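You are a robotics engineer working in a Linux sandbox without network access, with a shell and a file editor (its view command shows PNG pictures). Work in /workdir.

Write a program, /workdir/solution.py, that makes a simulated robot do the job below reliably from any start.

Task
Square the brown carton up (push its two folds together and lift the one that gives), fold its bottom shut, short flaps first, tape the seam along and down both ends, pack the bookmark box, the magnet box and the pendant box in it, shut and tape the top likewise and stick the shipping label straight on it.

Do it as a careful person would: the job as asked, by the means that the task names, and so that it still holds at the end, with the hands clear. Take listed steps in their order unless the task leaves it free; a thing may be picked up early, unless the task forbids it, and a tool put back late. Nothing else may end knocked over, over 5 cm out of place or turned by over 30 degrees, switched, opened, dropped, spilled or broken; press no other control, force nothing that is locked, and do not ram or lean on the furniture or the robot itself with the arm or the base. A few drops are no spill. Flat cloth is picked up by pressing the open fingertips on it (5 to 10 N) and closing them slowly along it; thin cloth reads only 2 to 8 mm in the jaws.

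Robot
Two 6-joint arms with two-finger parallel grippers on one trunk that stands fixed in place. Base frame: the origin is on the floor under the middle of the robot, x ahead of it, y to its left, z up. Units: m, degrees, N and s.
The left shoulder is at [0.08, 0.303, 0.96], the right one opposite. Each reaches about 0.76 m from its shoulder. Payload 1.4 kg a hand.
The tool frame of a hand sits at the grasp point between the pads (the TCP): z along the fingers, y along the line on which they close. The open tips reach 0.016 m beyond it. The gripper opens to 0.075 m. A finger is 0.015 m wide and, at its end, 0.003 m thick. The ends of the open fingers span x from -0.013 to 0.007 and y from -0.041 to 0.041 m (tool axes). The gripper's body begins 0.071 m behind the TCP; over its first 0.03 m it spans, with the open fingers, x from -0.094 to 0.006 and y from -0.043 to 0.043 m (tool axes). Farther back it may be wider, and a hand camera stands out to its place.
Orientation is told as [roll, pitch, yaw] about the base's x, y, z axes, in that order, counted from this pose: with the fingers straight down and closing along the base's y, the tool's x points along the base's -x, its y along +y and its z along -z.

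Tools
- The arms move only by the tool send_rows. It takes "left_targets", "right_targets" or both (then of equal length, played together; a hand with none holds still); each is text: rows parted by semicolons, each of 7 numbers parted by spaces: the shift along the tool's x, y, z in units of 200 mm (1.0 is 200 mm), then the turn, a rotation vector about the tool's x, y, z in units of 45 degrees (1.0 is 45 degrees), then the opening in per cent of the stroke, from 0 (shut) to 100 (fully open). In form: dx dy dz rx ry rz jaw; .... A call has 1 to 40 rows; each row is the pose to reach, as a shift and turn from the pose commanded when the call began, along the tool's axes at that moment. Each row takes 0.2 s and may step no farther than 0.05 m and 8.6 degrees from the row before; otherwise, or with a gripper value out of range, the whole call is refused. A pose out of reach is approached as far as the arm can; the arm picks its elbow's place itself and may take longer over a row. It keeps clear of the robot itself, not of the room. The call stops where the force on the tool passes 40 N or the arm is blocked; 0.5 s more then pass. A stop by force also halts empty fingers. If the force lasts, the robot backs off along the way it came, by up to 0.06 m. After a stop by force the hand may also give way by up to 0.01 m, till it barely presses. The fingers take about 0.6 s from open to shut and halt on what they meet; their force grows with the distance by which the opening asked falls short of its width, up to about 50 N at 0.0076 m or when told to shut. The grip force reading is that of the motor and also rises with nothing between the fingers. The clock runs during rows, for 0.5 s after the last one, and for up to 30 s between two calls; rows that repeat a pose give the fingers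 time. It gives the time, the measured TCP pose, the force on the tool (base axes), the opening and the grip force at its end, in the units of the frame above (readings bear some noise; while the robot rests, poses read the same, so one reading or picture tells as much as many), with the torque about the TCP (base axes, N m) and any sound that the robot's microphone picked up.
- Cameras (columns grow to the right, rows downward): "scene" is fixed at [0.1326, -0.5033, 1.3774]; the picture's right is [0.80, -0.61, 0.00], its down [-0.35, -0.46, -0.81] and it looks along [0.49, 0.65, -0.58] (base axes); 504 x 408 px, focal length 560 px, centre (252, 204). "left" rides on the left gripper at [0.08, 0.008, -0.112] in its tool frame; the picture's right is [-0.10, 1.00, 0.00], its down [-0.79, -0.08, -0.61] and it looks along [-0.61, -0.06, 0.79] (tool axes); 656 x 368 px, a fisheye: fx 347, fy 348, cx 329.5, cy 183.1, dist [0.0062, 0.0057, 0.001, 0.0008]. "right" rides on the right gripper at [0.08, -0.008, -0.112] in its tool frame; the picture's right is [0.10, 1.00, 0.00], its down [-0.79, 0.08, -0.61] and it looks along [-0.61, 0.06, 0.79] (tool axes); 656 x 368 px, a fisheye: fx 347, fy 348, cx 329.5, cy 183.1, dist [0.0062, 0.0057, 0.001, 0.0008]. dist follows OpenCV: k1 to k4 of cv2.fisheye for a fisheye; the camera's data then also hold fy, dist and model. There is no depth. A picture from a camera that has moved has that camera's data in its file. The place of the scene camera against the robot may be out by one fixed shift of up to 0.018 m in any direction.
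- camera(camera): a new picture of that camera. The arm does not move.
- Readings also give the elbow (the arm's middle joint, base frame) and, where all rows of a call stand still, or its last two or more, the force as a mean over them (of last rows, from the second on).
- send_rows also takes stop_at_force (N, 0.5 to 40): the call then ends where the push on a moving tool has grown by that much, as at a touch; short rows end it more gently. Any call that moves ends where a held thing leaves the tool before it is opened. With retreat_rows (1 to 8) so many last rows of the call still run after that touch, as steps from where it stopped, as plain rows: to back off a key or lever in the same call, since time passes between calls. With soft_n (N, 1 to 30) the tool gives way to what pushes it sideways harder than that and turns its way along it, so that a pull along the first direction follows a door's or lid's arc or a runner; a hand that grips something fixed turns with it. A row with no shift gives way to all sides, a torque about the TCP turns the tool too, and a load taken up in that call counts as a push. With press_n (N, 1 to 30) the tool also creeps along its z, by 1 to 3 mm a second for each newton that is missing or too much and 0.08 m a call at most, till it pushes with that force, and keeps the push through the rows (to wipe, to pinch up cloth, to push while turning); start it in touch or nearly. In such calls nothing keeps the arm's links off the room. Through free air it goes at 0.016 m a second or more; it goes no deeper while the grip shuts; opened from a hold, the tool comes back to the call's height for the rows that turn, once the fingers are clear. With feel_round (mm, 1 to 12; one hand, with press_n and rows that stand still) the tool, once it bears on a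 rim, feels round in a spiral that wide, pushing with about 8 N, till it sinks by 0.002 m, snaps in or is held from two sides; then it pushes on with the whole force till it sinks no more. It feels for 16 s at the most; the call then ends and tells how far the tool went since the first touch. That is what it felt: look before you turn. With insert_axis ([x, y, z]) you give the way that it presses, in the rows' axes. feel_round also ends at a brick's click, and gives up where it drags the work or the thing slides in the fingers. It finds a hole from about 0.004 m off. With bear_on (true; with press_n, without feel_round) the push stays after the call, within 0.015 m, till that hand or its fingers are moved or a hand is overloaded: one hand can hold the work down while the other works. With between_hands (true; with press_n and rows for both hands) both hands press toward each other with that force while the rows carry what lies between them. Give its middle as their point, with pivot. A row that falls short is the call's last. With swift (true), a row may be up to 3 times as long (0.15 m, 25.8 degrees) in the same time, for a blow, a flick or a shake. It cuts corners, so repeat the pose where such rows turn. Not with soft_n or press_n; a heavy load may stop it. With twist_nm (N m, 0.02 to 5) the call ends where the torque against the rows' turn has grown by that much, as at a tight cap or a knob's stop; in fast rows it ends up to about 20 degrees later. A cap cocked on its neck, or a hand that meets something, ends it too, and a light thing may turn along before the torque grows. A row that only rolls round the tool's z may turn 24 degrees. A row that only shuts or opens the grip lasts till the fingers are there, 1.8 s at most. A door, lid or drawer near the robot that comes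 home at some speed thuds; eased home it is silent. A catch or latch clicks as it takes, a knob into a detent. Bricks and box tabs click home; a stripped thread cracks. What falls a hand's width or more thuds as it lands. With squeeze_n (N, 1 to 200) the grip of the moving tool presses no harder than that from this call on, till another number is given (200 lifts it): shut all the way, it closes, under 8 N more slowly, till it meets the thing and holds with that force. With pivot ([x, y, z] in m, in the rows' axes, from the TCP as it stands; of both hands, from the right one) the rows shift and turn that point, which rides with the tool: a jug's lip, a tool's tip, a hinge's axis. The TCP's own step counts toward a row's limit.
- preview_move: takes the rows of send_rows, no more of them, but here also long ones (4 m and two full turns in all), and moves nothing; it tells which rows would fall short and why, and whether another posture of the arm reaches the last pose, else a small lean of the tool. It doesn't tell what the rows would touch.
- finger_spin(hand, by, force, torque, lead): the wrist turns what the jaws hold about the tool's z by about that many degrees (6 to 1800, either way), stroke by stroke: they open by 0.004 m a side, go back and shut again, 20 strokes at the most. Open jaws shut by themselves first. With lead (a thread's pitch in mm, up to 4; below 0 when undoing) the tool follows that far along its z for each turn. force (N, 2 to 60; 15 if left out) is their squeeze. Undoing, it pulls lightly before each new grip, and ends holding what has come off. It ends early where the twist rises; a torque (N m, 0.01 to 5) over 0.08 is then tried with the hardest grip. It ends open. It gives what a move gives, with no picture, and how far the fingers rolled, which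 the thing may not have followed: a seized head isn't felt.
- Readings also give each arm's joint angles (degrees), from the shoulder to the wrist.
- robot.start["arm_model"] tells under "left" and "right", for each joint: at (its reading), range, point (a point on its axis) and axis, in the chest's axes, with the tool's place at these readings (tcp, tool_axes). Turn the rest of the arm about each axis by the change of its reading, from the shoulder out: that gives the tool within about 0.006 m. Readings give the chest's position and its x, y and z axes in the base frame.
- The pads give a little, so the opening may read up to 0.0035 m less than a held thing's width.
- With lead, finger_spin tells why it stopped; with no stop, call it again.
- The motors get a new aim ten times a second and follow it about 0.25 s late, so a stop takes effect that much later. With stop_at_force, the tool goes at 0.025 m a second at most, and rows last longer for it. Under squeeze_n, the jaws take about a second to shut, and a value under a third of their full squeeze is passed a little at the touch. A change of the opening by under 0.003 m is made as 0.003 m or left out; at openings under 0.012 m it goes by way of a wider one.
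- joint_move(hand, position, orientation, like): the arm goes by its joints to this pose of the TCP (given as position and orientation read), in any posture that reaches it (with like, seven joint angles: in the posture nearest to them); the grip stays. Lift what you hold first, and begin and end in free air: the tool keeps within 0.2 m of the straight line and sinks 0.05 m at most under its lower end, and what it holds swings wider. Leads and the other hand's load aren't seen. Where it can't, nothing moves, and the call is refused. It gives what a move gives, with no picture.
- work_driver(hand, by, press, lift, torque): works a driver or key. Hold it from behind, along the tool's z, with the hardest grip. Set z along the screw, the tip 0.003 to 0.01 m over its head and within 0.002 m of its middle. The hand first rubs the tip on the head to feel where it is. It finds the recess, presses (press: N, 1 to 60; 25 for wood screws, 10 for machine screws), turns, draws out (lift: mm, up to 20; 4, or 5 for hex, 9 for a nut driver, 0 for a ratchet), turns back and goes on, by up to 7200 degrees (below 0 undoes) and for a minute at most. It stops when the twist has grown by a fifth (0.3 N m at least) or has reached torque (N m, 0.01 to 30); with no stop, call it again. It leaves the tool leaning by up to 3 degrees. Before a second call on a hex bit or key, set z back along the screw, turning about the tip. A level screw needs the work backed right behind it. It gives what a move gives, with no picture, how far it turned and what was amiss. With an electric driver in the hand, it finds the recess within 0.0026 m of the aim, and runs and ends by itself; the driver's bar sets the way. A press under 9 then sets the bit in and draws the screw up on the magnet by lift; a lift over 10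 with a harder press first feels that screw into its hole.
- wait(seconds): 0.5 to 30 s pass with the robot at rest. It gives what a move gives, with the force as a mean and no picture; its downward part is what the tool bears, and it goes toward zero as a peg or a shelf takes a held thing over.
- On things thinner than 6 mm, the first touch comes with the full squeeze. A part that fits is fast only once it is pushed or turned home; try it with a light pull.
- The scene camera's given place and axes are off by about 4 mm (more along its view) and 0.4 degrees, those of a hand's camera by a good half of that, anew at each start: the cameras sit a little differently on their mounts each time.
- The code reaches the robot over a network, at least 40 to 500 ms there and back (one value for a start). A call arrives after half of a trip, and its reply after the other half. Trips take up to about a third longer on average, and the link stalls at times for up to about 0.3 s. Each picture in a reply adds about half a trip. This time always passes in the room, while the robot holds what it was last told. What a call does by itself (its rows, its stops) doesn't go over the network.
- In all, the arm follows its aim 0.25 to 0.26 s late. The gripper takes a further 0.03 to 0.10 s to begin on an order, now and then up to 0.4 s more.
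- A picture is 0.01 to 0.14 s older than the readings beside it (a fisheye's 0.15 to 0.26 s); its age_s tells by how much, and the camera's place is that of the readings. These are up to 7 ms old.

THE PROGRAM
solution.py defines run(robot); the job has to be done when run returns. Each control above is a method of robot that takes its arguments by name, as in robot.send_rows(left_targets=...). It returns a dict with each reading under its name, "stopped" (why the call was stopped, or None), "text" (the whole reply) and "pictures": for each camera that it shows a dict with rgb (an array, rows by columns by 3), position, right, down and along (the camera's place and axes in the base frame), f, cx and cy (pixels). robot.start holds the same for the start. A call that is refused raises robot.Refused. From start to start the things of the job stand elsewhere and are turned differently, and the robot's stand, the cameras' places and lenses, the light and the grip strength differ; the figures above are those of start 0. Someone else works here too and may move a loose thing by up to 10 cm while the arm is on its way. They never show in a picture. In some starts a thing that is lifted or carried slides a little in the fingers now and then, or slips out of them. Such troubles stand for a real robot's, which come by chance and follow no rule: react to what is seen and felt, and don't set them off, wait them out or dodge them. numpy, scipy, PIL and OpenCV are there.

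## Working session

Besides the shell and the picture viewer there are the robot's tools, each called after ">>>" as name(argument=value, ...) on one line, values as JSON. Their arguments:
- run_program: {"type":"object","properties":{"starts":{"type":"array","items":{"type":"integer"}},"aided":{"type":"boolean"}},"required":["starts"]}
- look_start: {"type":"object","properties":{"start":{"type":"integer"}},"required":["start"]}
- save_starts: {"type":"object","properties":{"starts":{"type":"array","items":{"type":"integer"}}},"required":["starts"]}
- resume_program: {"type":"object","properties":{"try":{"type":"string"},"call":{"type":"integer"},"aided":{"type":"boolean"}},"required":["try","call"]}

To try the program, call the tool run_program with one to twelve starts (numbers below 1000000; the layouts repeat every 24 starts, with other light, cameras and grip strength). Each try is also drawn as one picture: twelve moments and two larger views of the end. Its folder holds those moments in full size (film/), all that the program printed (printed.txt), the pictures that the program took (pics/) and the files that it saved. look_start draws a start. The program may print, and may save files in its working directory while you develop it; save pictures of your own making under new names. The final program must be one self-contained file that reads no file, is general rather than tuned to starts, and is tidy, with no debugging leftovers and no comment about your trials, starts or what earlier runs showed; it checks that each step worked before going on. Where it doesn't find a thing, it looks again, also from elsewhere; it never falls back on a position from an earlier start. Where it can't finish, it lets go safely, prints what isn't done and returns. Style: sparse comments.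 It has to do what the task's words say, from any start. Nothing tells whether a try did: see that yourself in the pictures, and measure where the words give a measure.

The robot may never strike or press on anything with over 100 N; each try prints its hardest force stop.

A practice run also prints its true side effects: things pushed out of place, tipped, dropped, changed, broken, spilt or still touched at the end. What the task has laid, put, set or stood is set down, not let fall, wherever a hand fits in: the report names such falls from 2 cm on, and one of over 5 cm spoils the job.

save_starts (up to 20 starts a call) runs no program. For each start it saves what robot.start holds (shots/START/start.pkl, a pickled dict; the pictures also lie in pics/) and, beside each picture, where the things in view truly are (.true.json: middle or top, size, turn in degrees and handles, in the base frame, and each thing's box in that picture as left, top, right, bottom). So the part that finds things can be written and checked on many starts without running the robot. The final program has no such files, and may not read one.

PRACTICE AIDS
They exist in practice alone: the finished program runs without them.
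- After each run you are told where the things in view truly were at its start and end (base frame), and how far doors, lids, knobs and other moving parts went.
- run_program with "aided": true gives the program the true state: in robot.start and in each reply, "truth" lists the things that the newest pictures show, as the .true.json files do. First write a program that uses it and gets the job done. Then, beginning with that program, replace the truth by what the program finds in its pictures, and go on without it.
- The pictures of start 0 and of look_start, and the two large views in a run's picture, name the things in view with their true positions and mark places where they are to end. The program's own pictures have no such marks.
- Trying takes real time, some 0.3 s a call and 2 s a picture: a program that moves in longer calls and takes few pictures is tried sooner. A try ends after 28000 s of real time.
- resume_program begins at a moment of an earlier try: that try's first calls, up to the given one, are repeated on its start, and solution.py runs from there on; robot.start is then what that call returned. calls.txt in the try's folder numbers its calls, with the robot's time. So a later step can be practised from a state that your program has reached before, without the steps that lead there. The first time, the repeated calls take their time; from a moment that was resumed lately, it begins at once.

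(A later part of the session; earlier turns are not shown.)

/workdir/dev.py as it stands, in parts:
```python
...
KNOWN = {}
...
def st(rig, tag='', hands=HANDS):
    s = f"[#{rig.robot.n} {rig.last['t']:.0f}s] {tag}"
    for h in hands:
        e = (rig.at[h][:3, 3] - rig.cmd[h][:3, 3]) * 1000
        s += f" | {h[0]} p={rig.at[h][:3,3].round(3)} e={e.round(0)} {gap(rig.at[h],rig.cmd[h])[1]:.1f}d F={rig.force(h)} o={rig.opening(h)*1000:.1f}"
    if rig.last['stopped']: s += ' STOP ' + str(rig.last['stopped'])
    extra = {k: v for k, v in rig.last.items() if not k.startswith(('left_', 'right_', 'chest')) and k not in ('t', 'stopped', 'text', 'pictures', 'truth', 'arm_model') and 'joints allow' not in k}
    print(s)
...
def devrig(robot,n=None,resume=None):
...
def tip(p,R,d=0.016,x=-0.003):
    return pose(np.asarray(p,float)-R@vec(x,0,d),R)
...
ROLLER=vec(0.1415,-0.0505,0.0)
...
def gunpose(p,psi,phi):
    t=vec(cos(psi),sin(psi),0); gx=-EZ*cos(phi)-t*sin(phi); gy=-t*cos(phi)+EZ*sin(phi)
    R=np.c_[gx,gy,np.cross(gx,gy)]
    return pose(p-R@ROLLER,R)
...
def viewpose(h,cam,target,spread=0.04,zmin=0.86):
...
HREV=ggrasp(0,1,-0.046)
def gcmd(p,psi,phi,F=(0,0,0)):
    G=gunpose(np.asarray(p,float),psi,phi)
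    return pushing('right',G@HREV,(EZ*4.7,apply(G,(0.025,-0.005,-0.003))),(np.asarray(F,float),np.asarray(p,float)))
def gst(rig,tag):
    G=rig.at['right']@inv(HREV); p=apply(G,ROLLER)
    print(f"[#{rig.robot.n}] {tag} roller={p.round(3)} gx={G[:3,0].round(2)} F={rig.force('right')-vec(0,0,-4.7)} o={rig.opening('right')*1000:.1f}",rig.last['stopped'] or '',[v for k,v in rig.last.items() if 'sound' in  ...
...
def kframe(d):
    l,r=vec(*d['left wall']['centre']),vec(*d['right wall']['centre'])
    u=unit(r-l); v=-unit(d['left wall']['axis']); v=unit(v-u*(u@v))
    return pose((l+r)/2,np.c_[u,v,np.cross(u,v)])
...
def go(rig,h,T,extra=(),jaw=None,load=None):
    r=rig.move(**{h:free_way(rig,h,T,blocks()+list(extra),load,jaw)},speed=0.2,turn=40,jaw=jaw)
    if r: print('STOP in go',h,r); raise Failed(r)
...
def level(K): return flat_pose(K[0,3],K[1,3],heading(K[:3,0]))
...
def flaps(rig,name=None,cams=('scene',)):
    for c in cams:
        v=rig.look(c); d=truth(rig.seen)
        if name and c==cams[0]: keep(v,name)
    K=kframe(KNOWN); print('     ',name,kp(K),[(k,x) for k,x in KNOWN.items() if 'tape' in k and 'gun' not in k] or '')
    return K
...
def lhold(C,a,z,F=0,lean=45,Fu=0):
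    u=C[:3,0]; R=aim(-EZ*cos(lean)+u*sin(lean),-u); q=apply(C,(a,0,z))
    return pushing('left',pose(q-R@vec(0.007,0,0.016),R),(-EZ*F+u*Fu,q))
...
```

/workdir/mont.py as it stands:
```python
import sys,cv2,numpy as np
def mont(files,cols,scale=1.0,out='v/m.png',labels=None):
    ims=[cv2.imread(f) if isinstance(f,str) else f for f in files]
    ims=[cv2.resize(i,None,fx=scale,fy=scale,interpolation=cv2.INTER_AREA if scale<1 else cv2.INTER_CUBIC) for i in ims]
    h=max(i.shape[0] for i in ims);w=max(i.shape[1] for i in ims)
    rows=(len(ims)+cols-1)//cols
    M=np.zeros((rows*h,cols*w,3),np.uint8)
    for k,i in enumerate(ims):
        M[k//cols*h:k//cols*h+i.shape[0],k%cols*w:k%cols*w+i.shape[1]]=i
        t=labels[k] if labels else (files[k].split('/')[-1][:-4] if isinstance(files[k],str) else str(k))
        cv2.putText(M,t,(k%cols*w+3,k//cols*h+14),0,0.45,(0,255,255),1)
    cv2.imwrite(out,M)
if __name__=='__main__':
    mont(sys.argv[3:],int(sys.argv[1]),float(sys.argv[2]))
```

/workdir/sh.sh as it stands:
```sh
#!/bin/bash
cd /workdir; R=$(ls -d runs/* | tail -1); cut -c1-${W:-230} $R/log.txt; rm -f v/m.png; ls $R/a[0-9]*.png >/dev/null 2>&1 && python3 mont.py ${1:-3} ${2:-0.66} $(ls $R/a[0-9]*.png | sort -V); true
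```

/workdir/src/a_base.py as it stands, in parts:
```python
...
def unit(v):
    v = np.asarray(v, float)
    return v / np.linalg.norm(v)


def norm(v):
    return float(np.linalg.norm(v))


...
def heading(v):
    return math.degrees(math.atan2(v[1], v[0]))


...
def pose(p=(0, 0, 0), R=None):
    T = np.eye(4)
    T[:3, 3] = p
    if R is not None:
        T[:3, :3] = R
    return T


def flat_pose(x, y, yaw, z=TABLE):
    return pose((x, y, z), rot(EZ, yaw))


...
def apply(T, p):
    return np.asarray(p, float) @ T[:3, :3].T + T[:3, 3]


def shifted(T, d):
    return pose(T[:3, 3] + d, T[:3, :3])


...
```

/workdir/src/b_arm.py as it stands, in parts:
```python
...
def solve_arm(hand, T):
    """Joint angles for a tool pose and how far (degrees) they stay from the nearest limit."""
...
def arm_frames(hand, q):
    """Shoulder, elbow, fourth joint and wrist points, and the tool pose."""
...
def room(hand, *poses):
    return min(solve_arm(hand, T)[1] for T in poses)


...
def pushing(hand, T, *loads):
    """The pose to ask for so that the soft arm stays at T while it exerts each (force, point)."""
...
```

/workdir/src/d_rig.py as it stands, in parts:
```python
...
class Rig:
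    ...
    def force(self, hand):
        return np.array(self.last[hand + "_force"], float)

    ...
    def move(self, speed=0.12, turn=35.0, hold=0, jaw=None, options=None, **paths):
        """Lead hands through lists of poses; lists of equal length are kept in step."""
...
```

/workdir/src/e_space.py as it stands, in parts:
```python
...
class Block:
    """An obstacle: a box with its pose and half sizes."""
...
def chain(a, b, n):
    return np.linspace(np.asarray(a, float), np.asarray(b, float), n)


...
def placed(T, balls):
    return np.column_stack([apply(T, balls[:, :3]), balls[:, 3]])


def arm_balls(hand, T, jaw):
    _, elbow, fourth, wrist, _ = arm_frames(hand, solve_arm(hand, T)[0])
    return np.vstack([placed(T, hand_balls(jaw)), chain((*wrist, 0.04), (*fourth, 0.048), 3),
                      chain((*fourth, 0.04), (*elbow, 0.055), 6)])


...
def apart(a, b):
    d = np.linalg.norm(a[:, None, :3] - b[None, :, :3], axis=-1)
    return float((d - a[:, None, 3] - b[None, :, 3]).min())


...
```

View /workdir/v/m.png

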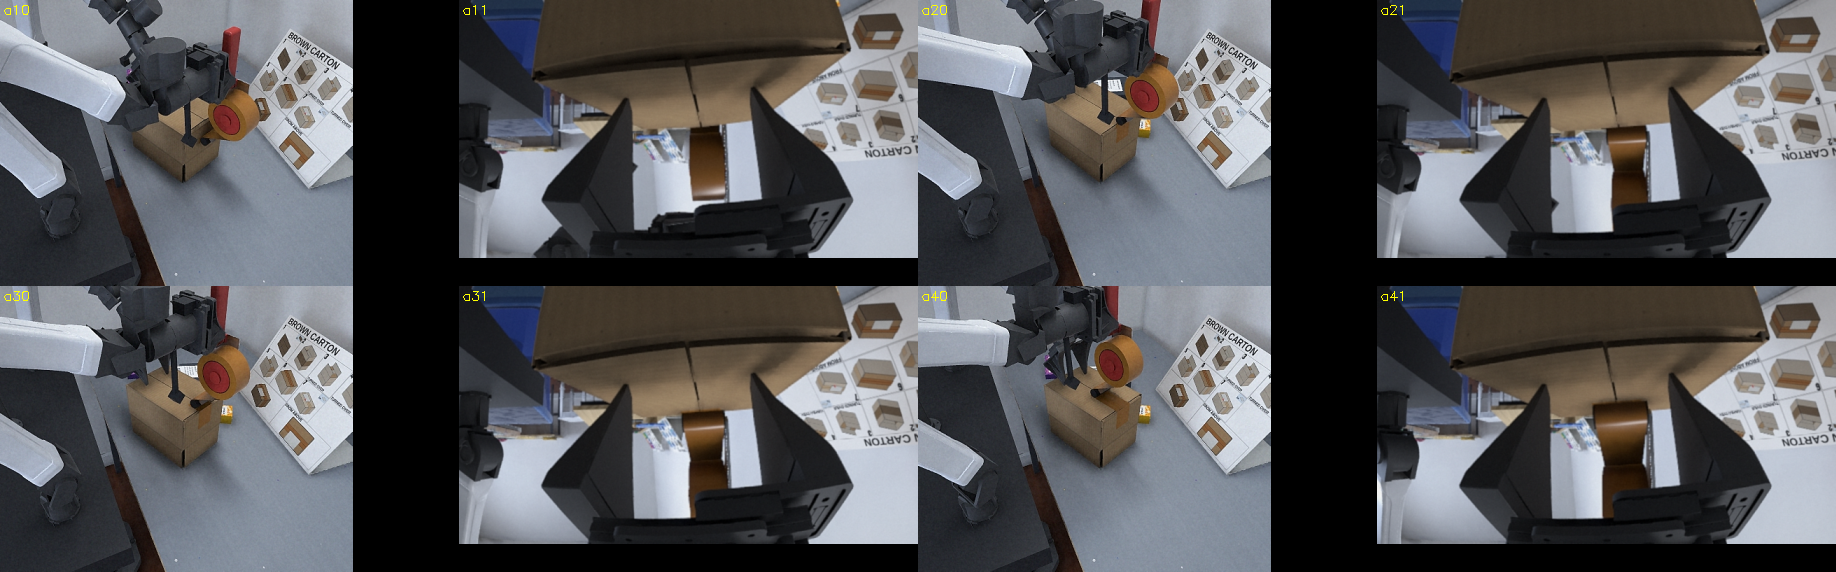

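```bash
cd /workdir
cat >> dev.py <<'E'
GUNB=np.vstack([chain((-0.145,-0.018,0,0.017),(-0.02,-0.018,0,0.017),6),[(0.037,0.0075,0,0.058),(0.095,-0.035,0,0.032),(0.1415,-0.0505,0,0.026)]])
def rballs(T): return np.vstack([arm_balls('right',T,0.022),placed(T@inv(HREV),GUNB)])
E
cat > t6.py <<'E'
from dev import *
C=flat_pose(0.396,-0.084,-68); u,v=C[:3,0],C[:3,1]; top=0.181; psi=heading(-u); P=lambda a,z:apply(C,(a,0,z))
S=[gcmd(P(a,top+z),psi,f) for a,z,f in ((0.02,0.012,0),(-0.05,0.012,10),(-0.1,0.012,25),(-0.1135,0.012,45),(-0.1255,0,55),(-0.1255,-0.055,55),(-0.1255,-0.055,30),(-0.14,-0.03,15))]
RB=[rballs(T) for T in S]
for cam in ((0.52,0.2,0.95),(0.55,0.15,0.95),(0.5,0.28,0.95),(0.45,0.33,0.92),(0.56,0.22,0.9)):
    T=viewpose('left',vec(*cam),P(-0.12,top-0.01),0.01); b=arm_balls('left',T,0.075)
    print(cam,T[:3,3],solve_arm('left',T),[round(apart(b,r),3) for r in RB])
print('hold on top')
for a in (-0.06,0,0.05):
  for tilt,pitch in ((0,0),(20,0),(30,20),(0,30),(20,40),(40,40),(0,-20)):
    R=rot(u,-pitch)@aim(-EZ*cos(tilt)+u*sin(tilt),-u); T=tip(apply(C,(a,0.05,top)),R); b=arm_balls('left',T,0)
    print(a,tilt,pitch,round(room('left',T)),[round(apart(b,r),3) for r in RB])
E
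python3 t6.py
```

```text
(0.52, 0.2, 0.95) [0.4181 0.109  0.9237] (array([  3.2327,  47.9783,  94.3676,  94.2788,  11.0189, 119.6285]), -6.278843340359742) [0.173, 0.109, 0.07, 0.035, -0.014, 0.009, 0.033, 0.041]
(0.55, 0.15, 0.95) [0.4275 0.0808 0.9293] (array([  8.3829,  52.7919,  71.9467, 105.1339,  25.7119, 135.164 ]), -17.163972662041573) [0.135, 0.077, 0.046, 0.022, -0.032, -0.005, 0.014, 0.029]
(0.5, 0.28, 0.95) [0.4009 0.1766 0.9322] (array([ -8.2212,  41.1951, 105.3399,  94.1932,  14.9605, 115.7886]), -6.193176884931347) [0.241, 0.173, 0.126, 0.073, 0.032, 0.044, 0.084, 0.095]
(0.45, 0.33, 0.92) [0.3925 0.2009 0.9162] (array([ -11.3893,   25.9193,  156.9847,  -69.8538,    4.2916, -113.3832]), 2.2915633669500437) [0.267, 0.195, 0.146, 0.087, 0.047, 0.048, 0.104, 0.111]
(0.56, 0.22, 0.9) [0.4453 0.131  0.9079] (array([ -0.0906,  57.9787,  78.4453, 111.7328,  16.4983, 125.3821]), -23.73280071406714) [0.195, 0.137, 0.105, 0.062, 0.008, 0.012, 0.071, 0.08]
hold on top
-0.06 0 0 -23 [-0.028, -0.047, -0.045, -0.051, -0.046, -0.037, -0.049, -0.046]
-0.06 20 0 28 [0.001, -0.039, -0.039, -0.042, -0.033, -0.019, -0.028, -0.043]
-0.06 30 20 27 [0.041, -0.011, -0.004, -0.047, -0.041, -0.001, -0.042, -0.027]
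-0.06 0 30 -50 [0.011, 0.006, -0.025, -0.056, -0.06, -0.033, -0.047, -0.024]
-0.06 20 40 -27 [0.049, 0.019, 0.02, -0.017, -0.049, -0.045, -0.016, 0.009]
-0.06 40 40 30 [0.059, 0.02, 0.021, -0.042, -0.033, 0.008, -0.015, -0.001]
-0.06 0 -20 7 [-0.016, -0.076, -0.059, -0.071, -0.041, -0.008, -0.043, -0.049]
0 0 0 -49 [-0.036, -0.076, -0.049, -0.056, -0.043, -0.041, -0.056, -0.046]
0 20 0 -1 [-0.028, -0.047, -0.039, -0.049, -0.052, -0.024, -0.052, -0.043]
0 30 20 6 [0.004, -0.011, -0.018, -0.06, -0.041, -0.017, -0.054, -0.028]
0 0 30 -73 [0.003, -0.013, -0.049, -0.077, -0.074, -0.042, -0.051, -0.044]
0 20 40 -47 [0.018, 0.022, -0.009, -0.042, -0.054, -0.044, -0.033, -0.008]
0 40 40 17 [0.022, 0.016, 0.02, -0.044, -0.048, -0.01, -0.032, 0.007]
0 0 -20 -33 [-0.051, -0.061, -0.05, -0.032, -0.032, -0.031, -0.051, -0.046]
0.05 0 0 -70 [-0.048, -0.092, -0.056, -0.056, -0.043, -0.046, -0.061, -0.045]
0.05 20 0 -31 [-0.036, -0.058, -0.04, -0.053, -0.04, -0.04, -0.053, -0.042]
0.05 30 20 -27 [-0.018, -0.006, -0.034, -0.06, -0.055, -0.034, -0.054, -0.047]
0.05 0 30 -93 [0.003, -0.033, -0.067, -0.093, -0.079, -0.047, -0.05, -0.058]
0.05 20 40 -65 [0.017, 0.014, -0.03, -0.061, -0.068, -0.041, -0.043, -0.025]
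0.05 40 40 -19 [0.011, 0.022, -0.012, -0.045, -0.056, -0.044, -0.034, -0.01]
0.05 0 -20 -56 [-0.071, -0.054, -0.029, -0.035, -0.041, -0.03, -0.046, -0.04]
```

```bash
cd /workdir && sed -i 's/for cam in ((0.52.*/for cam in ((0.45,0.36,1.0),(0.42,0.42,1.0),(0.48,0.36,1.05),(0.45,0.38,0.95),(0.5,0.33,1.0)):/; /hold on top/,$d' t6.py && python3 t6.py
```

```text
(0.45, 0.36, 1.0) [0.4046 0.245  0.9645] (array([-20.1125,  31.0393, 117.03  ,  82.495 ,   7.1333, 109.7067]), 5.133318319240999) [0.309, 0.238, 0.183, 0.112, 0.071, 0.063, 0.14, 0.154]
(0.42, 0.42, 1.0) [0.3689 0.2857 0.9702] (array([-30.5079,  23.338 , 118.8112,  90.9263,  20.2798, 120.4502]), -2.926323788451441) [0.352, 0.279, 0.217, 0.134, 0.097, 0.06, 0.164, 0.191]
(0.48, 0.36, 1.05) [0.4257 0.2447 0.998 ] (array([-18.911 ,  27.3969, 106.0625,  85.6543,  13.9329, 116.7688]), 1.2312466194016594) [0.31, 0.238, 0.176, 0.109, 0.071, 0.052, 0.136, 0.154]
(0.45, 0.38, 0.95) [0.4065 0.2466 0.9445] (array([  -7.2614,   31.6561,   80.4748,   93.4257,   42.8158, -122.3965]), -5.425707626118424) [0.289, 0.224, 0.162, 0.072, 0.041, 0.059, 0.114, 0.149]
(0.5, 0.33, 1.0) [0.4268 0.2137 0.9623] (array([-13.7458,  38.4325, 105.1811,  91.4366,   9.3278, 104.5708]), -3.436619291909551) [0.28, 0.211, 0.158, 0.092, 0.052, 0.063, 0.117, 0.131]
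```

```bash
cd /workdir && cat >> t6.py <<'E'
print()
best=[]
for q1 in range(-30,40,10):
 for q2 in (10,25,40):
  for q3 in (80,100,120,140):
   for q4 in (-30,0,30,60):
    for q5 in (15,30,45,60):
     for q6 in (-100,-75,-50,0,50,75,100):
      T=arm_frames('left',vec(q1,q2,q3,q4,q5,q6))[-1]; cam=apply(T,(0.08,0,-0.112)); d=P(-0.12,top-0.02)-cam
      if T[2,3]<0.87 or cam[2]<0.88: continue
      w=T[:3,:3].T@unit(d)
      if w@unit(vec(-0.61,0,0.79)+vec(-0.79,0,-0.61)*-0.2)<0.95 and abs(w@unit(vec(-0.79,0,-0.61))+0.2)>0.15 or w@vec(-0.61,0,0.79)<0.8: continue
      b=arm_balls('left',T,0.075)
      if b[:,1].max()>0.45: continue
      g=min(apart(b,r) for r in RB[2:])
      if g>0.04: best.append((round(unit(-d)@v*np.sign(v[0])-norm(d),3),round(g,3),cam.round(2),(q1,q2,q3,q4,q5,q6)))
best.sort(key=lambda x:-x[0])
for b in best[:5]: print(b)
E
python3 t6.py | tail -5
```

```text
(np.float64(0.385), 0.05, array([0.53, 0.36, 0.93]), (-10, 25, 100, 30, 15, -100))
(np.float64(0.335), 0.045, array([0.48, 0.35, 0.95]), (-10, 10, 120, 0, 15, -75))
(np.float64(0.279), 0.06, array([0.51, 0.39, 1.  ]), (-10, 25, 80, 60, 30, -100))
(np.float64(0.263), 0.07, array([0.49, 0.37, 1.03]), (-20, 40, 100, 60, 15, 100))
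(np.float64(0.258), 0.05, array([0.43, 0.34, 0.9 ]), (-10, 25, 100, 60, 15, -100))
```

```bash
cd /workdir && cat > solution.py <<'E'
import sys; sys.path.insert(0,'/workdir')
from dev import *
def run(robot):
    rig=devrig(robot,1,('043_start1',160))
    C=level(kframe(KNOWN)); u,v=C[:3,0],C[:3,1]; top=0.181; psi=heading(-u)
    B=[Block(shifted(C,EZ*0.09),(0.114,0.079,0.095))]
    rig.move(left=[lhold(C,-0.07,top+0.005),lhold(C,-0.12,top+0.04),lhold(C,-0.2,top+0.06)],speed=0.08); flaps(rig,'a0')
    go(rig,'left',arm_frames('left',vec(-10,25,100,30,15,-100))[-1],B)
    P=lambda a,z:apply(C,(a,0,z))
    def step(tag,poses,name,cams=('left',)):
        rig.move(right=poses,speed=0.04,turn=20,hold=2); gst(rig,tag); print('    ',apply(inv(C),apply(rig.at['right']@inv(HREV),ROLLER)).round(3),end='')
        for i,c in enumerate(cams): flaps(rig,f'a{name}{i}',(c,))
    step('top',[gcmd(P(-0.04,top+0.01),psi,10,-EZ*9)],1)
    step('top',[gcmd(P(-0.09,top+0.01),psi,30,-EZ*8)],2)
    step('lean',[gcmd(P(-0.105,top+0.01),psi,55,-EZ*6)],3)
    step('corner',[gcmd(P(-0.1135-0.012*cos(t),top-0.003+0.012*sin(t)),psi,55,(u*cos(t)-EZ*sin(t))*(2+t/30)) for t in (90,60,30)],4)
    step('corner',[gcmd(P(-0.1255,top-0.02),psi,55,u*1.5-EZ*1)],5)
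    step('down',[gcmd(P(-0.1255,top-0.055),psi,55,u*1.5-EZ*1)],6)
    step('tilt',[gcmd(P(-0.1255,top-0.055),psi,35,u*1.5-EZ*1)],7)
    step('tilt',[gcmd(P(-0.135,top-0.06),psi,15,u*1.5-EZ*1)],8,('left','scene'))
E
```

```text
(no output)
```

>>> resume_program(try="043_start1", call=160, aided=true)

```text
start 1: the program ran to its end; ended at 306 s after 20 calls; force stops 0; side effects: order gun is still touched; picture: runs/044_start1/film.png
truly, at the start (base frame, m): brown carton middle [0.359, -0.075, 0.742], turned -83.0 degrees; bookmark box middle [0.398, 0.344, 0.751], turned 74.0 degrees; brown carton inside top [0.315, -0.081, 0.818], turned -83.0 degrees; magnet box middle [0.403, 0.149, 0.755], turned -177.0 degrees; pendant box middle [0.579, -0.071, 0.757], turned 59.0 degrees; shipping label middle [0.54, 0.128, 0.815], turned -110.0 degrees; brown carton left bottom flap middle [0.27, -0.051, 0.748], turned to 0.0 degrees (shut 90.0, open 0.0); brown carton left wall middle [0.354, -0.04, 0.748], turned to 2.0 degrees (shut 90.0, open 0.0); brown carton front bottom flap middle [0.271, -0.087, 0.742], turned to 0.0 degrees (shut 90.0, open 0.0); brown carton back wall middle [0.378, -0.224, 0.751], turned to 178.0 degrees (shut 90.0, open 0.0); brown carton back bottom flap middle [0.29, -0.235, 0.751], turned to 0.0 degrees (shut 90.0, open 0.0); brown carton left top flap middle [0.439, -0.03, 0.748], turned to 0.0 degrees (shut 90.0, open 0.0); brown carton front top flap middle [0.447, -0.064, 0.742], turned to 0.0 degrees (shut 90.0, open 0.0); brown carton right bottom flap middle [0.298, -0.27, 0.744], turned to -0.0 degrees (shut 90.0, open 0.0); brown carton right wall middle [0.383, -0.259, 0.744], turned to 2.0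 degrees (shut 90.0, open 0.0); brown carton back top flap middle [0.466, -0.212, 0.751], turned to 0.0 degrees (shut 90.0, open 0.0)
truly, at the end (base frame, m): brown carton middle [0.334, -0.135, 0.866], turned -67.0 degrees; bookmark box middle [0.398, 0.344, 0.751], turned 74.0 degrees; brown carton inside top [0.405, -0.105, 0.911], turned -67.0 degrees; magnet box middle [0.403, 0.149, 0.755], turned -177.0 degrees; pendant box middle [0.579, -0.071, 0.757], turned 59.0 degrees; shipping label middle [0.54, 0.128, 0.815], turned -110.0 degrees; red tape gun middle [0.355, 0.03, 1.012], turned -66.0 degrees; brown carton left bottom flap middle [0.377, -0.038, 0.913], turned to 90.0 degrees (shut 90.0, open 0.0); brown carton left wall middle [0.362, -0.002, 0.866], turned to 89.6 degrees (shut 90.0, open 0.0); brown carton back bottom flap middle [0.441, -0.091, 0.917], turned to 90.3 degrees (shut 90.0, open 0.0); brown carton front bottom flap middle [0.369, -0.12, 0.917], turned to 90.3 degrees (shut 90.0, open 0.0); label feeder middle [0.564, 0.119, 0.777], turned -110.0 degrees; brown carton back wall middle [0.476, -0.076, 0.866], turned to 90.4 degrees (shut 90.0, open 0.0); brown carton left top flap middle [0.362, -0.003, 0.782], turned to 1.2 degrees (shut 90.0, open 0.0); brown carton right bottom flap middle [0.434, -0.173, 0.913], turned to 90.0 degrees (shut 90.0, open 0.0); brown carton back top flap middle [0.476, -0.076, 0.778], turned to 0.8 degrees (shut 90.0, open 0.0)
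truly, parts that move: brown carton left bottom flap turns from 90 (shut) to 0 (open) degrees: 0 at the start, 0 to 90 on the way, 90 at the end; brown carton left wall turns from 90 (shut) to 0 (open) degrees: 2 at the start, 2 to 89.7 on the way, 89.6 at the end; brown carton front bottom flap turns from 90 (shut) to 0 (open) degrees: 0 at the start, 0 to 90.3 on the way, 90.3 at the end; brown carton back wall turns from 90 (shut) to 0 (open) degrees: 178 at the start, 90.3 to 178 on the way, 90.4 at the end; brown carton back bottom flap turns from 90 (shut) to 0 (open) degrees: 0 at the start, 0 to 90.3 on the way, 90.3 at the end; brown carton left top flap turns from 90 (shut) to 0 (open) degrees: 0 at the start, 0 to 1.3 on the way, 1.2 at the end; brown carton front top flap turns from 90 (shut) to 0 (open) degrees: 0 at the start, -0.1 to 0.4 on the way, 0.4 at the end; brown carton right bottom flap turns from 90 (shut) to 0 (open) degrees: -0 at the start, -0 to 90 on the way, 90 at the end
```

```bash
cd /workdir && W=260 ./sh.sh 3 0.85
```

```text
      a0 c=[ 0.396 -0.084  0.866] yaw=-68 uz=0.00 vz=-1.00 kb=90 fb=90 lb=90 lW=90 rb=90 
   !#164 {'heard': 'rip, rip'}
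[#164] top roller=[ 0.38  -0.055  0.928] gx=[ 0.05 -0.18 -0.98] F=[-1.3 -1.7  9.3] o=21.8  ['rip, rip']
     [-0.033 -0.005  0.188]      a10 c=[ 0.396 -0.084  0.866] yaw=-68 uz=0.00 vz=-1.00 kb=90 fb=90 lb=90 lW=90 rb=90 
   !#166 {'heard': 'rip, rip, rip'}
[#166] top roller=[ 0.361 -0.006  0.928] gx=[ 0.17 -0.48 -0.86] F=[ 0.2 -2.   6.2] o=21.8  ['rip, rip, rip']
     [-0.085 -0.004  0.188]      a20 c=[ 0.396 -0.084  0.866] yaw=-68 uz=0.00 vz=-1.00 kb=90 fb=90 lb=90 lW=90 rb=90 
   !#168 {'heard': 'rip'}
[#168] lean roller=[0.356 0.013 0.927] gx=[ 0.29 -0.76 -0.58] F=[ 0.1 -2.1  4.5] o=21.8  ['rip']
     [-0.105 -0.001  0.187]      a30 c=[ 0.396 -0.084  0.866] yaw=-68 uz=0.00 vz=-1.00 kb=90 fb=90 lb=90 lW=90 rb=90 
[#170] corner roller=[0.349 0.019 0.926] gx=[ 0.28 -0.79 -0.55] F=[-0.9 -1.8  2. ] o=21.8  []
     [-0.113 -0.006  0.186]      a40 c=[ 0.396 -0.084  0.866] yaw=-68 uz=0.00 vz=-1.00 kb=90 fb=90 lb=90 lW=90 rb=90 
[#172] corner roller=[0.349 0.023 0.903] gx=[ 0.29 -0.78 -0.56] F=[-0.7  0.   1.3] o=21.8  []
     [-0.117 -0.004  0.163]      a50 c=[ 0.397 -0.087  0.866] yaw=-68 uz=0.00 vz=-1.00 kb=90 fb=90 lb=90 lW=90 rb=90 
[#174] down roller=[0.349 0.023 0.869] gx=[ 0.29 -0.78 -0.56] F=[-0.5 -0.4  1.9] o=21.8  []
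     [-0.117 -0.005  0.129]      a60 c=[ 0.397 -0.087  0.866] yaw=-68 uz=0.00 vz=-1.00 kb=90 fb=90 lb=90 lW=90 rb=90 
[#176] tilt roller=[0.35  0.024 0.867] gx=[ 0.2  -0.56 -0.8 ] F=[1.  2.7 0.6] o=21.8  []
     [-0.118 -0.003  0.127]      a70 c=[ 0.398 -0.088  0.866] yaw=-68 uz=0.00 vz=-1.00 kb=90 fb=90 lb=90 lW=90 rb=90 
[#178] tilt roller=[0.348 0.032 0.861] gx=[ 0.1  -0.27 -0.96] F=[-0.6 -0.6  0.9] o=21.8  []
     [-0.126 -0.002  0.121]      a80 c=[ 0.4   -0.095  0.866] yaw=-68 uz=0.00 vz=-1.00 kb=90 fb=90 lb=90 lW=90 rb=90 
      a81 c=[ 0.4   -0.095  0.866] yaw=-68 uz=0.00 vz=-1.00 kb=90 fb=90 lb=90 lW=90 rb=90 
```

View /workdir/v/m.png

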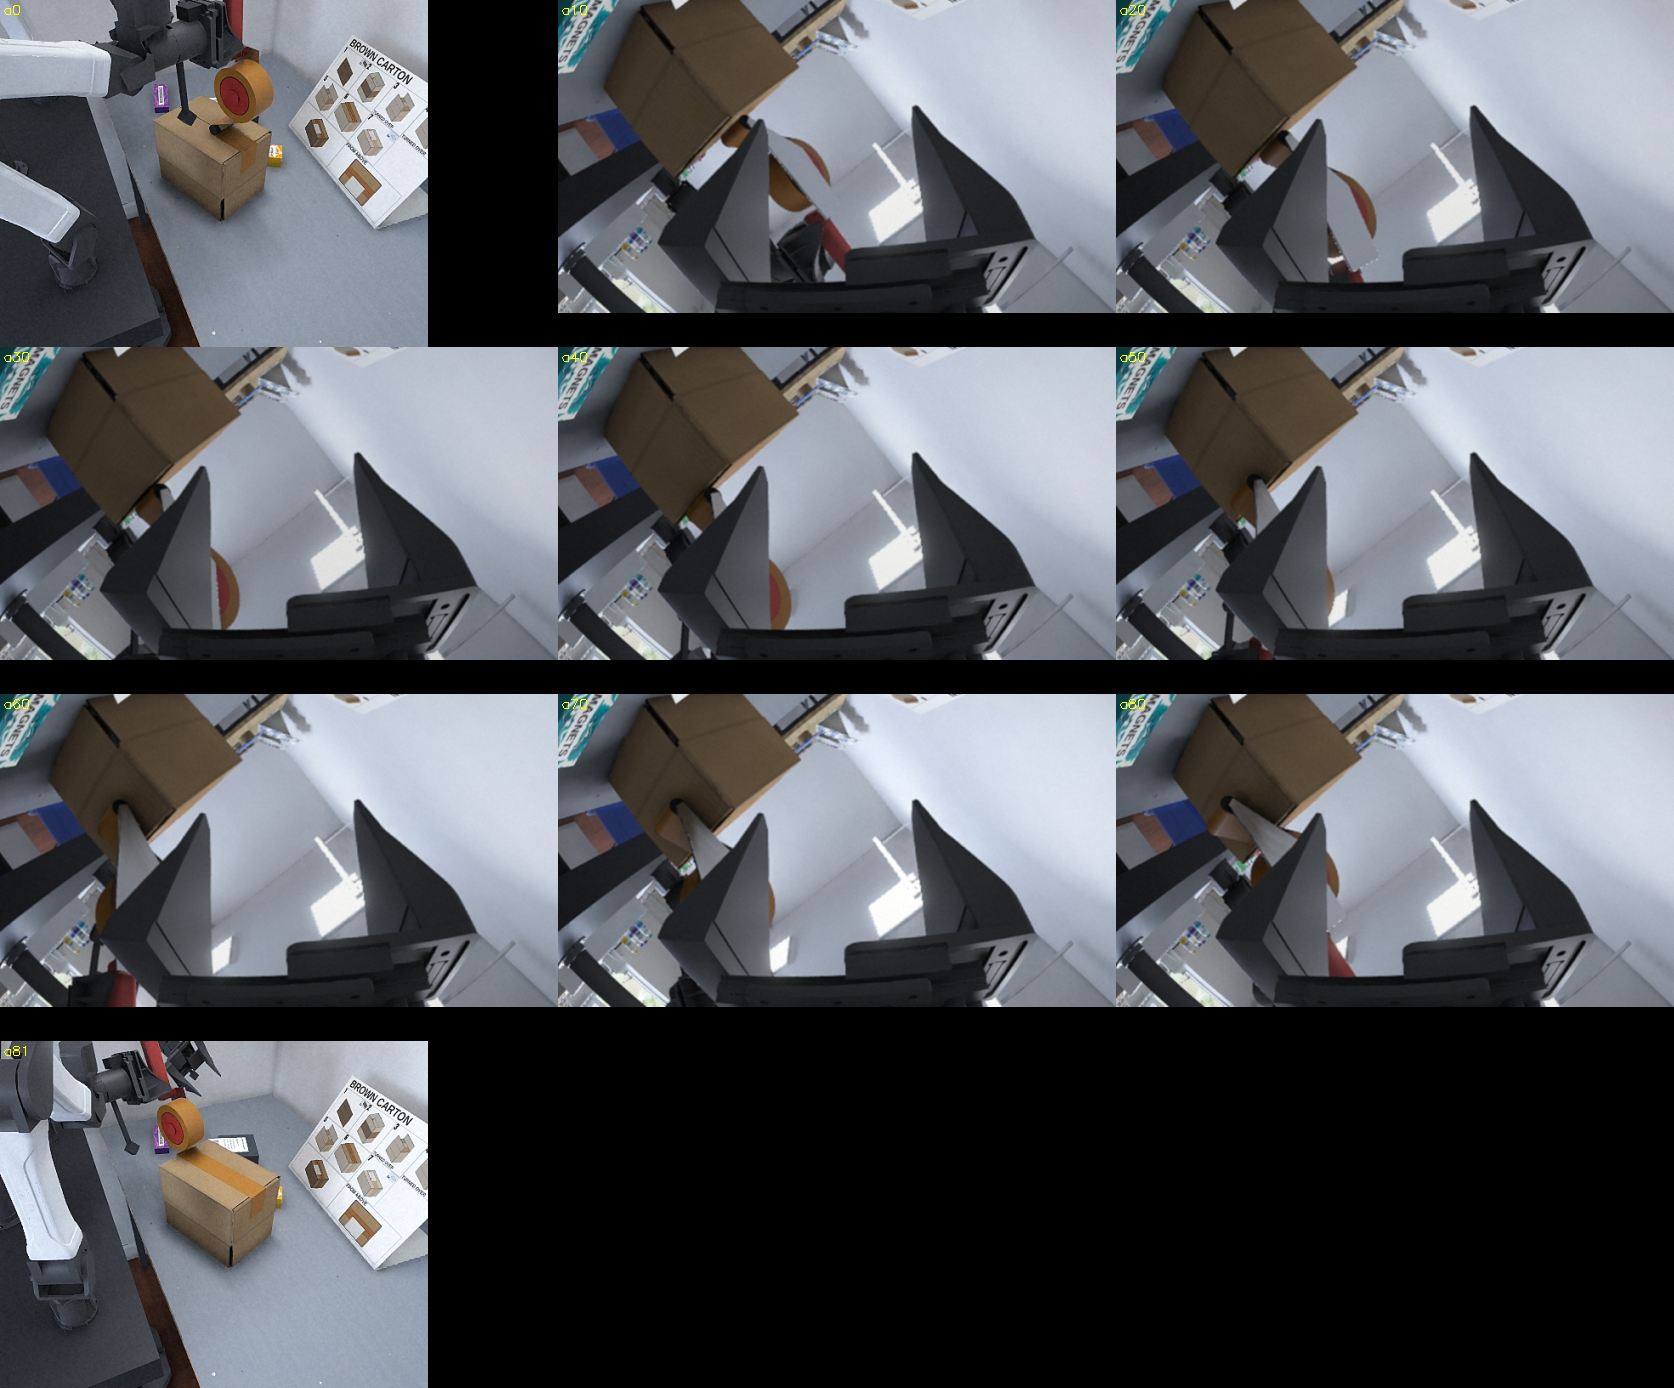

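```bash
cd /workdir
python3 -c "
import cv2,numpy as np
R='runs/044_start1/'
ims=[cv2.imread(R+n+'.png')[20:230,40:290] for n in ('a50','a60','a70','a80')]
f=lambda x:(np.clip(x/255.*1.8,0,1)**0.8*255).astype('uint8')
ims=[cv2.resize(f(x),None,fx=3,fy=3,interpolation=cv2.INTER_CUBIC) for x in ims]
cv2.imwrite('v/a.png',np.vstack([np.hstack(ims[:2]),np.hstack(ims[2:])]))"
```

```text
(no output)
```

View /workdir/v/a.png

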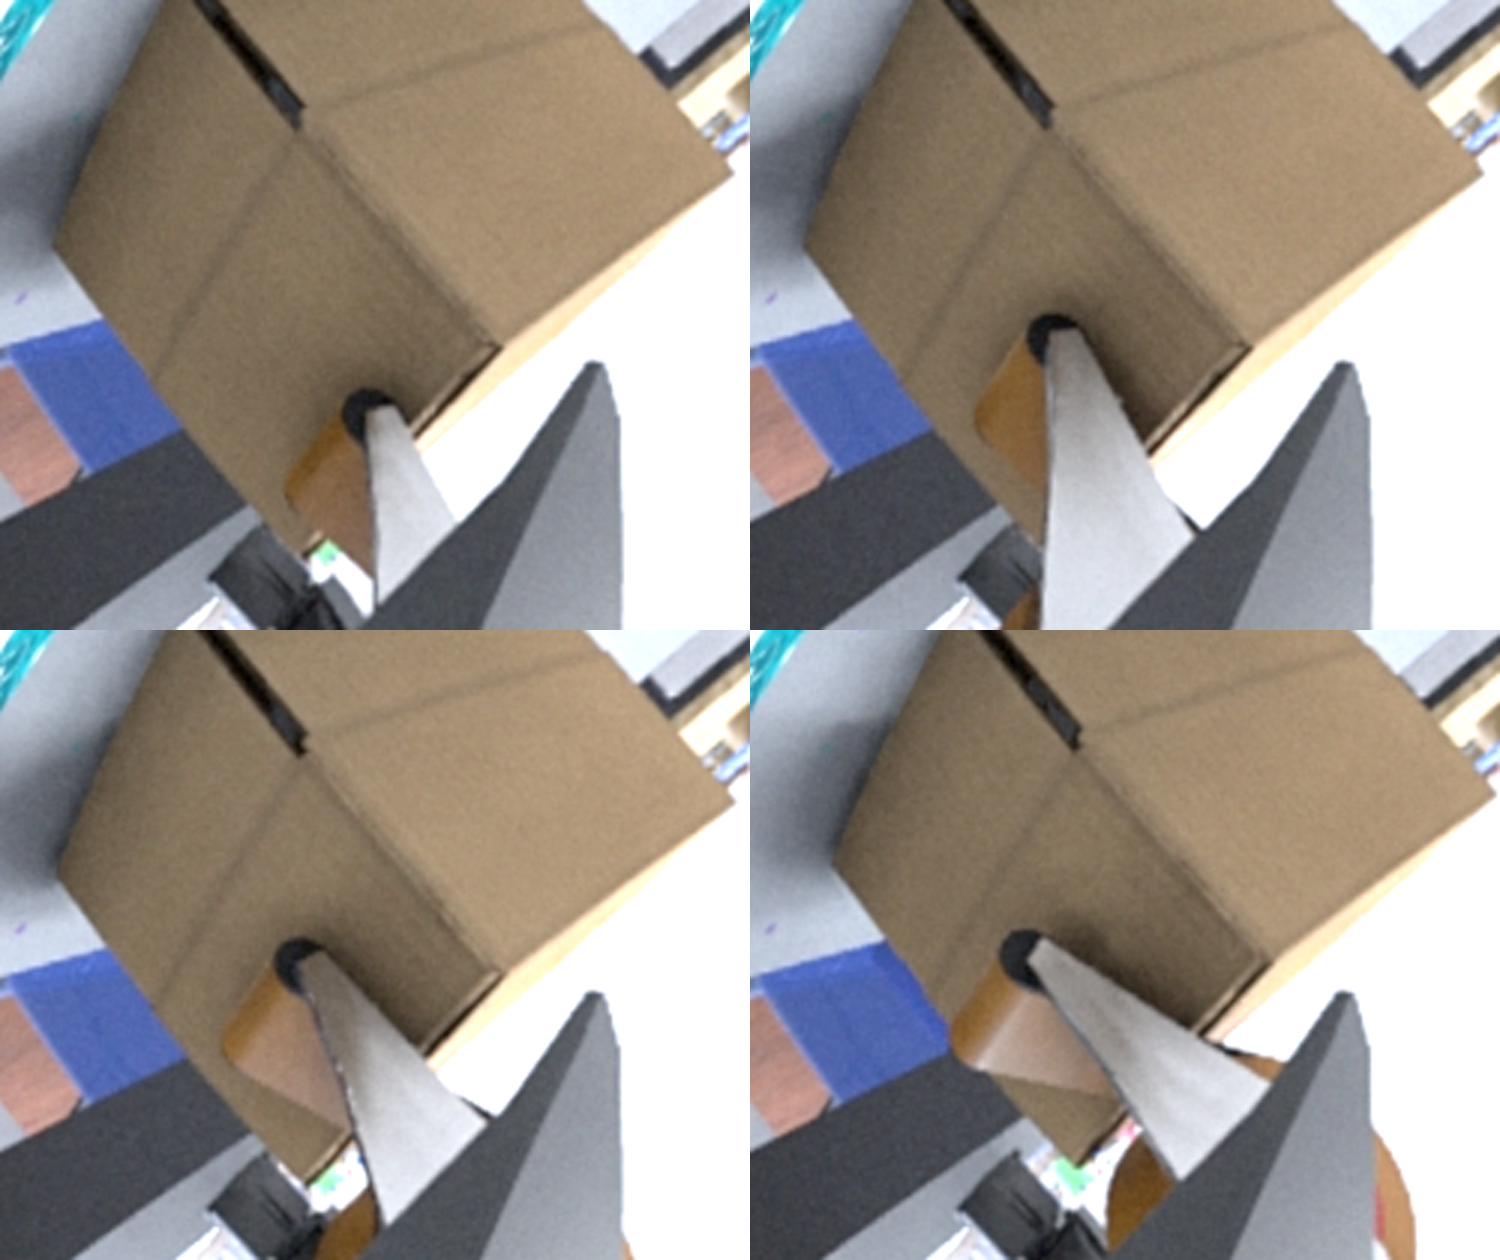

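```bash
cd /workdir && cat > t7.py <<'E'
from dev import *
import itertools
def best_hold(C,top,lean):
    u,v=C[:3,0],C[:3,1]; psi=heading(-u); P=lambda a,z:apply(C,(a,0,z))
    S=[gunpose(P(a,top+z),psi,lean)@HREV for a,z in ((-0.105,0.012),(-0.1255,0),(-0.1255,-0.055))]
    RB=np.vstack([rballs(T) for T in S]); rr=room('right',*S); low=RB[:,2]-RB[:,3]
    res=[]
    for a,b,tilt,pitch,roll in itertools.product((-0.06,-0.02,0.03),(-0.05,0,0.055),(0,15,30,45),(-15,0,15,30,45),(0,90,-90)):
        R=rot(u,-pitch)@aim(-EZ*cos(tilt)+u*sin(tilt),-u)@rot(EZ,roll); T=tip(apply(C,(a,b,top)),R); r=room('left',T)
        if r<12: continue
        B=arm_balls('left',T,0)
        if B[4:,2].min()<TABLE+top+0.008: continue
        res.append((round(apart(B,RB),3),round(r),a,b,tilt,pitch,roll))
    res.sort(reverse=True)
    return round(rr),round(low.min()-TABLE,3),res[:1]
for top in (0.181,0.108):
  for x,y in ((0.396,-0.084),(0.42,0.0)):
    for yaw in (-80,-68,-55,-40):
        for lean in (55,70,85):
            print(top,x,y,yaw,lean,best_hold(flat_pose(x,y,yaw),top,lean))
E
python3 t7.py
```

```text
0.181 0.396 -0.084 -80 55 (23, np.float64(0.1), [(0.002, 37, -0.02, -0.05, 15, -15, -90)])
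0.181 0.396 -0.084 -80 70 (21, np.float64(0.1), [(0.039, 56, 0.03, -0.05, 30, -15, -90)])
0.181 0.396 -0.084 -80 85 (20, np.float64(0.1), [(0.051, 30, 0.03, -0.05, 15, -15, -90)])
0.181 0.396 -0.084 -68 55 (30, np.float64(0.1), [(0.006, 18, -0.02, -0.05, 15, 0, 90)])
0.181 0.396 -0.084 -68 70 (28, np.float64(0.1), [(0.052, 19, 0.03, -0.05, 30, 0, 90)])
0.181 0.396 -0.084 -68 85 (26, np.float64(0.1), [(0.069, 25, 0.03, -0.05, 15, -15, -90)])
0.181 0.396 -0.084 -55 55 (29, np.float64(0.1), [(-0.003, 44, -0.06, 0.055, 30, 15, 0)])
0.181 0.396 -0.084 -55 70 (21, np.float64(0.1), [(0.036, 42, 0.03, 0.055, 30, 0, -90)])
0.181 0.396 -0.084 -55 85 (14, np.float64(0.1), [(0.064, 29, 0.03, -0.05, 30, -15, 90)])
0.181 0.396 -0.084 -40 55 (23, np.float64(0.1), [(0.058, 20, -0.02, 0.055, 15, 45, 0)])
0.181 0.396 -0.084 -40 70 (10, np.float64(0.1), [(0.067, 27, 0.03, 0.055, 30, 15, -90)])
0.181 0.396 -0.084 -40 85 (-2, np.float64(0.1), [(0.069, 20, 0.03, 0.055, 15, 45, 90)])
0.181 0.42 0.0 -80 55 (10, np.float64(0.1), [(0.008, 42, -0.02, -0.05, 15, -15, -90)])
0.181 0.42 0.0 -80 70 (-18, np.float64(0.1), [(0.05, 38, 0.03, -0.05, 15, -15, -90)])
0.181 0.42 0.0 -80 85 (-26, np.float64(0.1), [(0.076, 14, 0.03, -0.05, 0, -15, -90)])
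0.181 0.42 0.0 -68 55 (31, np.float64(0.1), [(0.014, 40, -0.02, -0.05, 15, -15, -90)])
0.181 0.42 0.0 -68 70 (29, np.float64(0.1), [(0.048, 58, 0.03, -0.05, 30, -15, -90)])
0.181 0.42 0.0 -68 85 (28, np.float64(0.1), [(0.076, 35, 0.03, -0.05, 15, -15, -90)])
0.181 0.42 0.0 -55 55 (38, np.float64(0.1), [(0.012, 26, -0.02, -0.05, 15, -15, 90)])
0.181 0.42 0.0 -55 70 (34, np.float64(0.1), [(0.058, 26, -0.02, -0.05, 15, -15, 90)])
0.181 0.42 0.0 -55 85 (29, np.float64(0.1), [(0.079, 26, 0.03, -0.05, 15, -15, 90)])
0.181 0.42 0.0 -40 55 (29, np.float64(0.1), [(0.026, 37, -0.06, 0.055, 30, 45, 0)])
0.181 0.42 0.0 -40 70 (20, np.float64(0.1), [(0.06, 28, -0.02, 0.055, 15, 15, -90)])
0.181 0.42 0.0 -40 85 (12, np.float64(0.1), [(0.067, 38, 0.03, 0.055, 30, 15, -90)])
0.108 0.396 -0.084 -80 55 (23, np.float64(0.027), [(0.024, 45, 0.03, -0.05, 15, -15, -90)])
0.108 0.396 -0.084 -80 70 (21, np.float64(0.027), [(0.049, 35, 0.03, 0, 15, -15, -90)])
0.108 0.396 -0.084 -80 85 (20, np.float64(0.027), [(0.067, 35, 0.03, 0, 15, -15, -90)])
0.108 0.396 -0.084 -68 55 (23, np.float64(0.027), [(0.036, 19, 0.03, -0.05, 30, 0, 90)])
0.108 0.396 -0.084 -68 70 (21, np.float64(0.027), [(0.067, 41, 0.03, -0.05, 15, -15, -90)])
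0.108 0.396 -0.084 -68 85 (19, np.float64(0.027), [(0.074, 41, 0.03, -0.05, 15, -15, -90)])
0.108 0.396 -0.084 -55 55 (13, np.float64(0.027), [(0.033, 44, 0.03, 0.055, 30, 0, -90)])
0.108 0.396 -0.084 -55 70 (8, np.float64(0.027), [(0.063, 33, 0.03, 0, 15, -15, -90)])
0.108 0.396 -0.084 -55 85 (4, np.float64(0.027), [(0.076, 32, 0.03, -0.05, 15, 0, 90)])
0.108 0.396 -0.084 -40 55 (0, np.float64(0.027), [(0.067, 31, 0.03, 0.055, 15, 45, 90)])
0.108 0.396 -0.084 -40 70 (-8, np.float64(0.027), [(0.091, 31, 0.03, 0.055, 15, 45, 90)])
0.108 0.396 -0.084 -40 85 (-15, np.float64(0.027), [(0.099, 31, 0.03, 0.055, 15, 45, 90)])
0.108 0.42 0.0 -80 55 (20, np.float64(0.027), [(0.042, 49, 0.03, 0, 15, -15, -90)])
0.108 0.42 0.0 -80 70 (-17, np.float64(0.027), [(0.07, 37, 0.03, 0.055, 15, -15, -90)])
0.108 0.42 0.0 -80 85 (-31, np.float64(0.027), [(0.102, 27, 0.03, -0.05, 0, -15, 0)])
0.108 0.42 0.0 -68 55 (31, np.float64(0.027), [(0.057, 50, 0.03, -0.05, 15, -15, -90)])
0.108 0.42 0.0 -68 70 (29, np.float64(0.027), [(0.076, 50, 0.03, -0.05, 15, -15, -90)])
0.108 0.42 0.0 -68 85 (20, np.float64(0.027), [(0.091, 21, 0.03, 0, 0, -15, -90)])
0.108 0.42 0.0 -55 55 (26, np.float64(0.027), [(0.046, 26, 0.03, -0.05, 15, -15, 90)])
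0.108 0.42 0.0 -55 70 (24, np.float64(0.027), [(0.078, 24, 0.03, -0.05, 15, 0, 90)])
0.108 0.42 0.0 -55 85 (22, np.float64(0.027), [(0.099, 16, 0.03, -0.05, 0, -15, -90)])
0.108 0.42 0.0 -40 55 (13, np.float64(0.027), [(0.056, 22, -0.02, 0.055, 15, 45, 0)])
0.108 0.42 0.0 -40 70 (7, np.float64(0.027), [(0.083, 21, 0.03, 0.055, 15, 30, 90)])
0.108 0.42 0.0 -40 85 (2, np.float64(0.027), [(0.097, 17, 0.03, 0.055, 15, 45, 90)])
```

```bash
cd /workdir && cat >> dev.py <<'E'
def ltop(C,a,b,z,F=0,Fu=0,tilt=25,pitch=-12,roll=-90):
    u=C[:3,0]; R=rot(u,-pitch)@aim(-EZ*cos(tilt)+u*sin(tilt),-u)@rot(EZ,roll); q=apply(C,(a,b,z))
    return pushing('left',tip(q,R),(-EZ*F+u*Fu,q))
def gunblocks(T):
    G=T@inv(HREV)
    return [Block(G@pose((-0.085,-0.018,0)),(0.07,0.013,0.016)),Block(G@pose((0.037,0.0075,0)),(0.052,0.052,0.03)),Block(G@pose((0.12,-0.04,0)),(0.035,0.025,0.03))]
E
cat > solution.py <<'E'
import sys; sys.path.insert(0,'/workdir')
from dev import *
def run(robot):
    rig=devrig(robot,1,('044_start1',169))
    C=level(kframe(KNOWN)); u,v=C[:3,0],C[:3,1]; top=0.181; psi=heading(-u)
    B=[Block(shifted(C,EZ*0.09),(0.114,0.079,0.092))]
    P=lambda a,z:apply(C,(a,0,z))
    def step(tag,poses,name=None,cams=('scene',),**k):
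        rig.move(right=poses,speed=0.04,turn=20,hold=2,**k); gst(rig,tag); print('    ',apply(inv(C),apply(rig.at['right']@inv(HREV),ROLLER)).round(3),rig.force('left'),end='')
        for i,c in enumerate(cams): flaps(rig,name and f'a{name}{i}',(c,))
    step('lean',[gcmd(P(-0.10,top+0.01),psi,72,-EZ*5)])
    B+=gunblocks(rig.at['right'])
    go(rig,'left',ltop(C,0.01,-0.045,top+0.03),B,jaw=0)
    rig.move(left=[ltop(C,0.01,-0.045,top),ltop(C,0.01,-0.045,top,10)],speed=0.04,hold=1); st(rig,'hold'); flaps(rig,'a0')
    step('corner',[gcmd(P(-0.1135-0.01*cos(t),top-0.003+0.01*sin(t)),psi,72,(u*cos(t)-EZ*sin(t))*5) for t in (90,60,30,0)],left=ltop(C,0.01,-0.045,top,10,-2))
    step('wall',[gcmd(P(-0.1235,top-0.025),psi,72,u*5-EZ*1)])
    step('down',[gcmd(P(-0.1235,top-0.055),psi,72,u*5-EZ*1)],1)
    step('off',[gcmd(P(-0.15,top-0.055),psi,72)])
    step('off',[gcmd(P(-0.20,top-0.055),psi,72)],2)
    rig.move(left=[ltop(C,0.01,-0.045,top),ltop(C,0.01,-0.045,top+0.04)],speed=0.06)
    go(rig,'left',arm_frames('left',vec(-10,25,100,30,15,-100))[-1],B+gunblocks(rig.at['right']))
    flaps(rig,'a3',('left',))
    step('off',[gcmd(P(-0.22,top+0.03),psi,40)],4,('left','scene'))
E
```

```text
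(no output)
```

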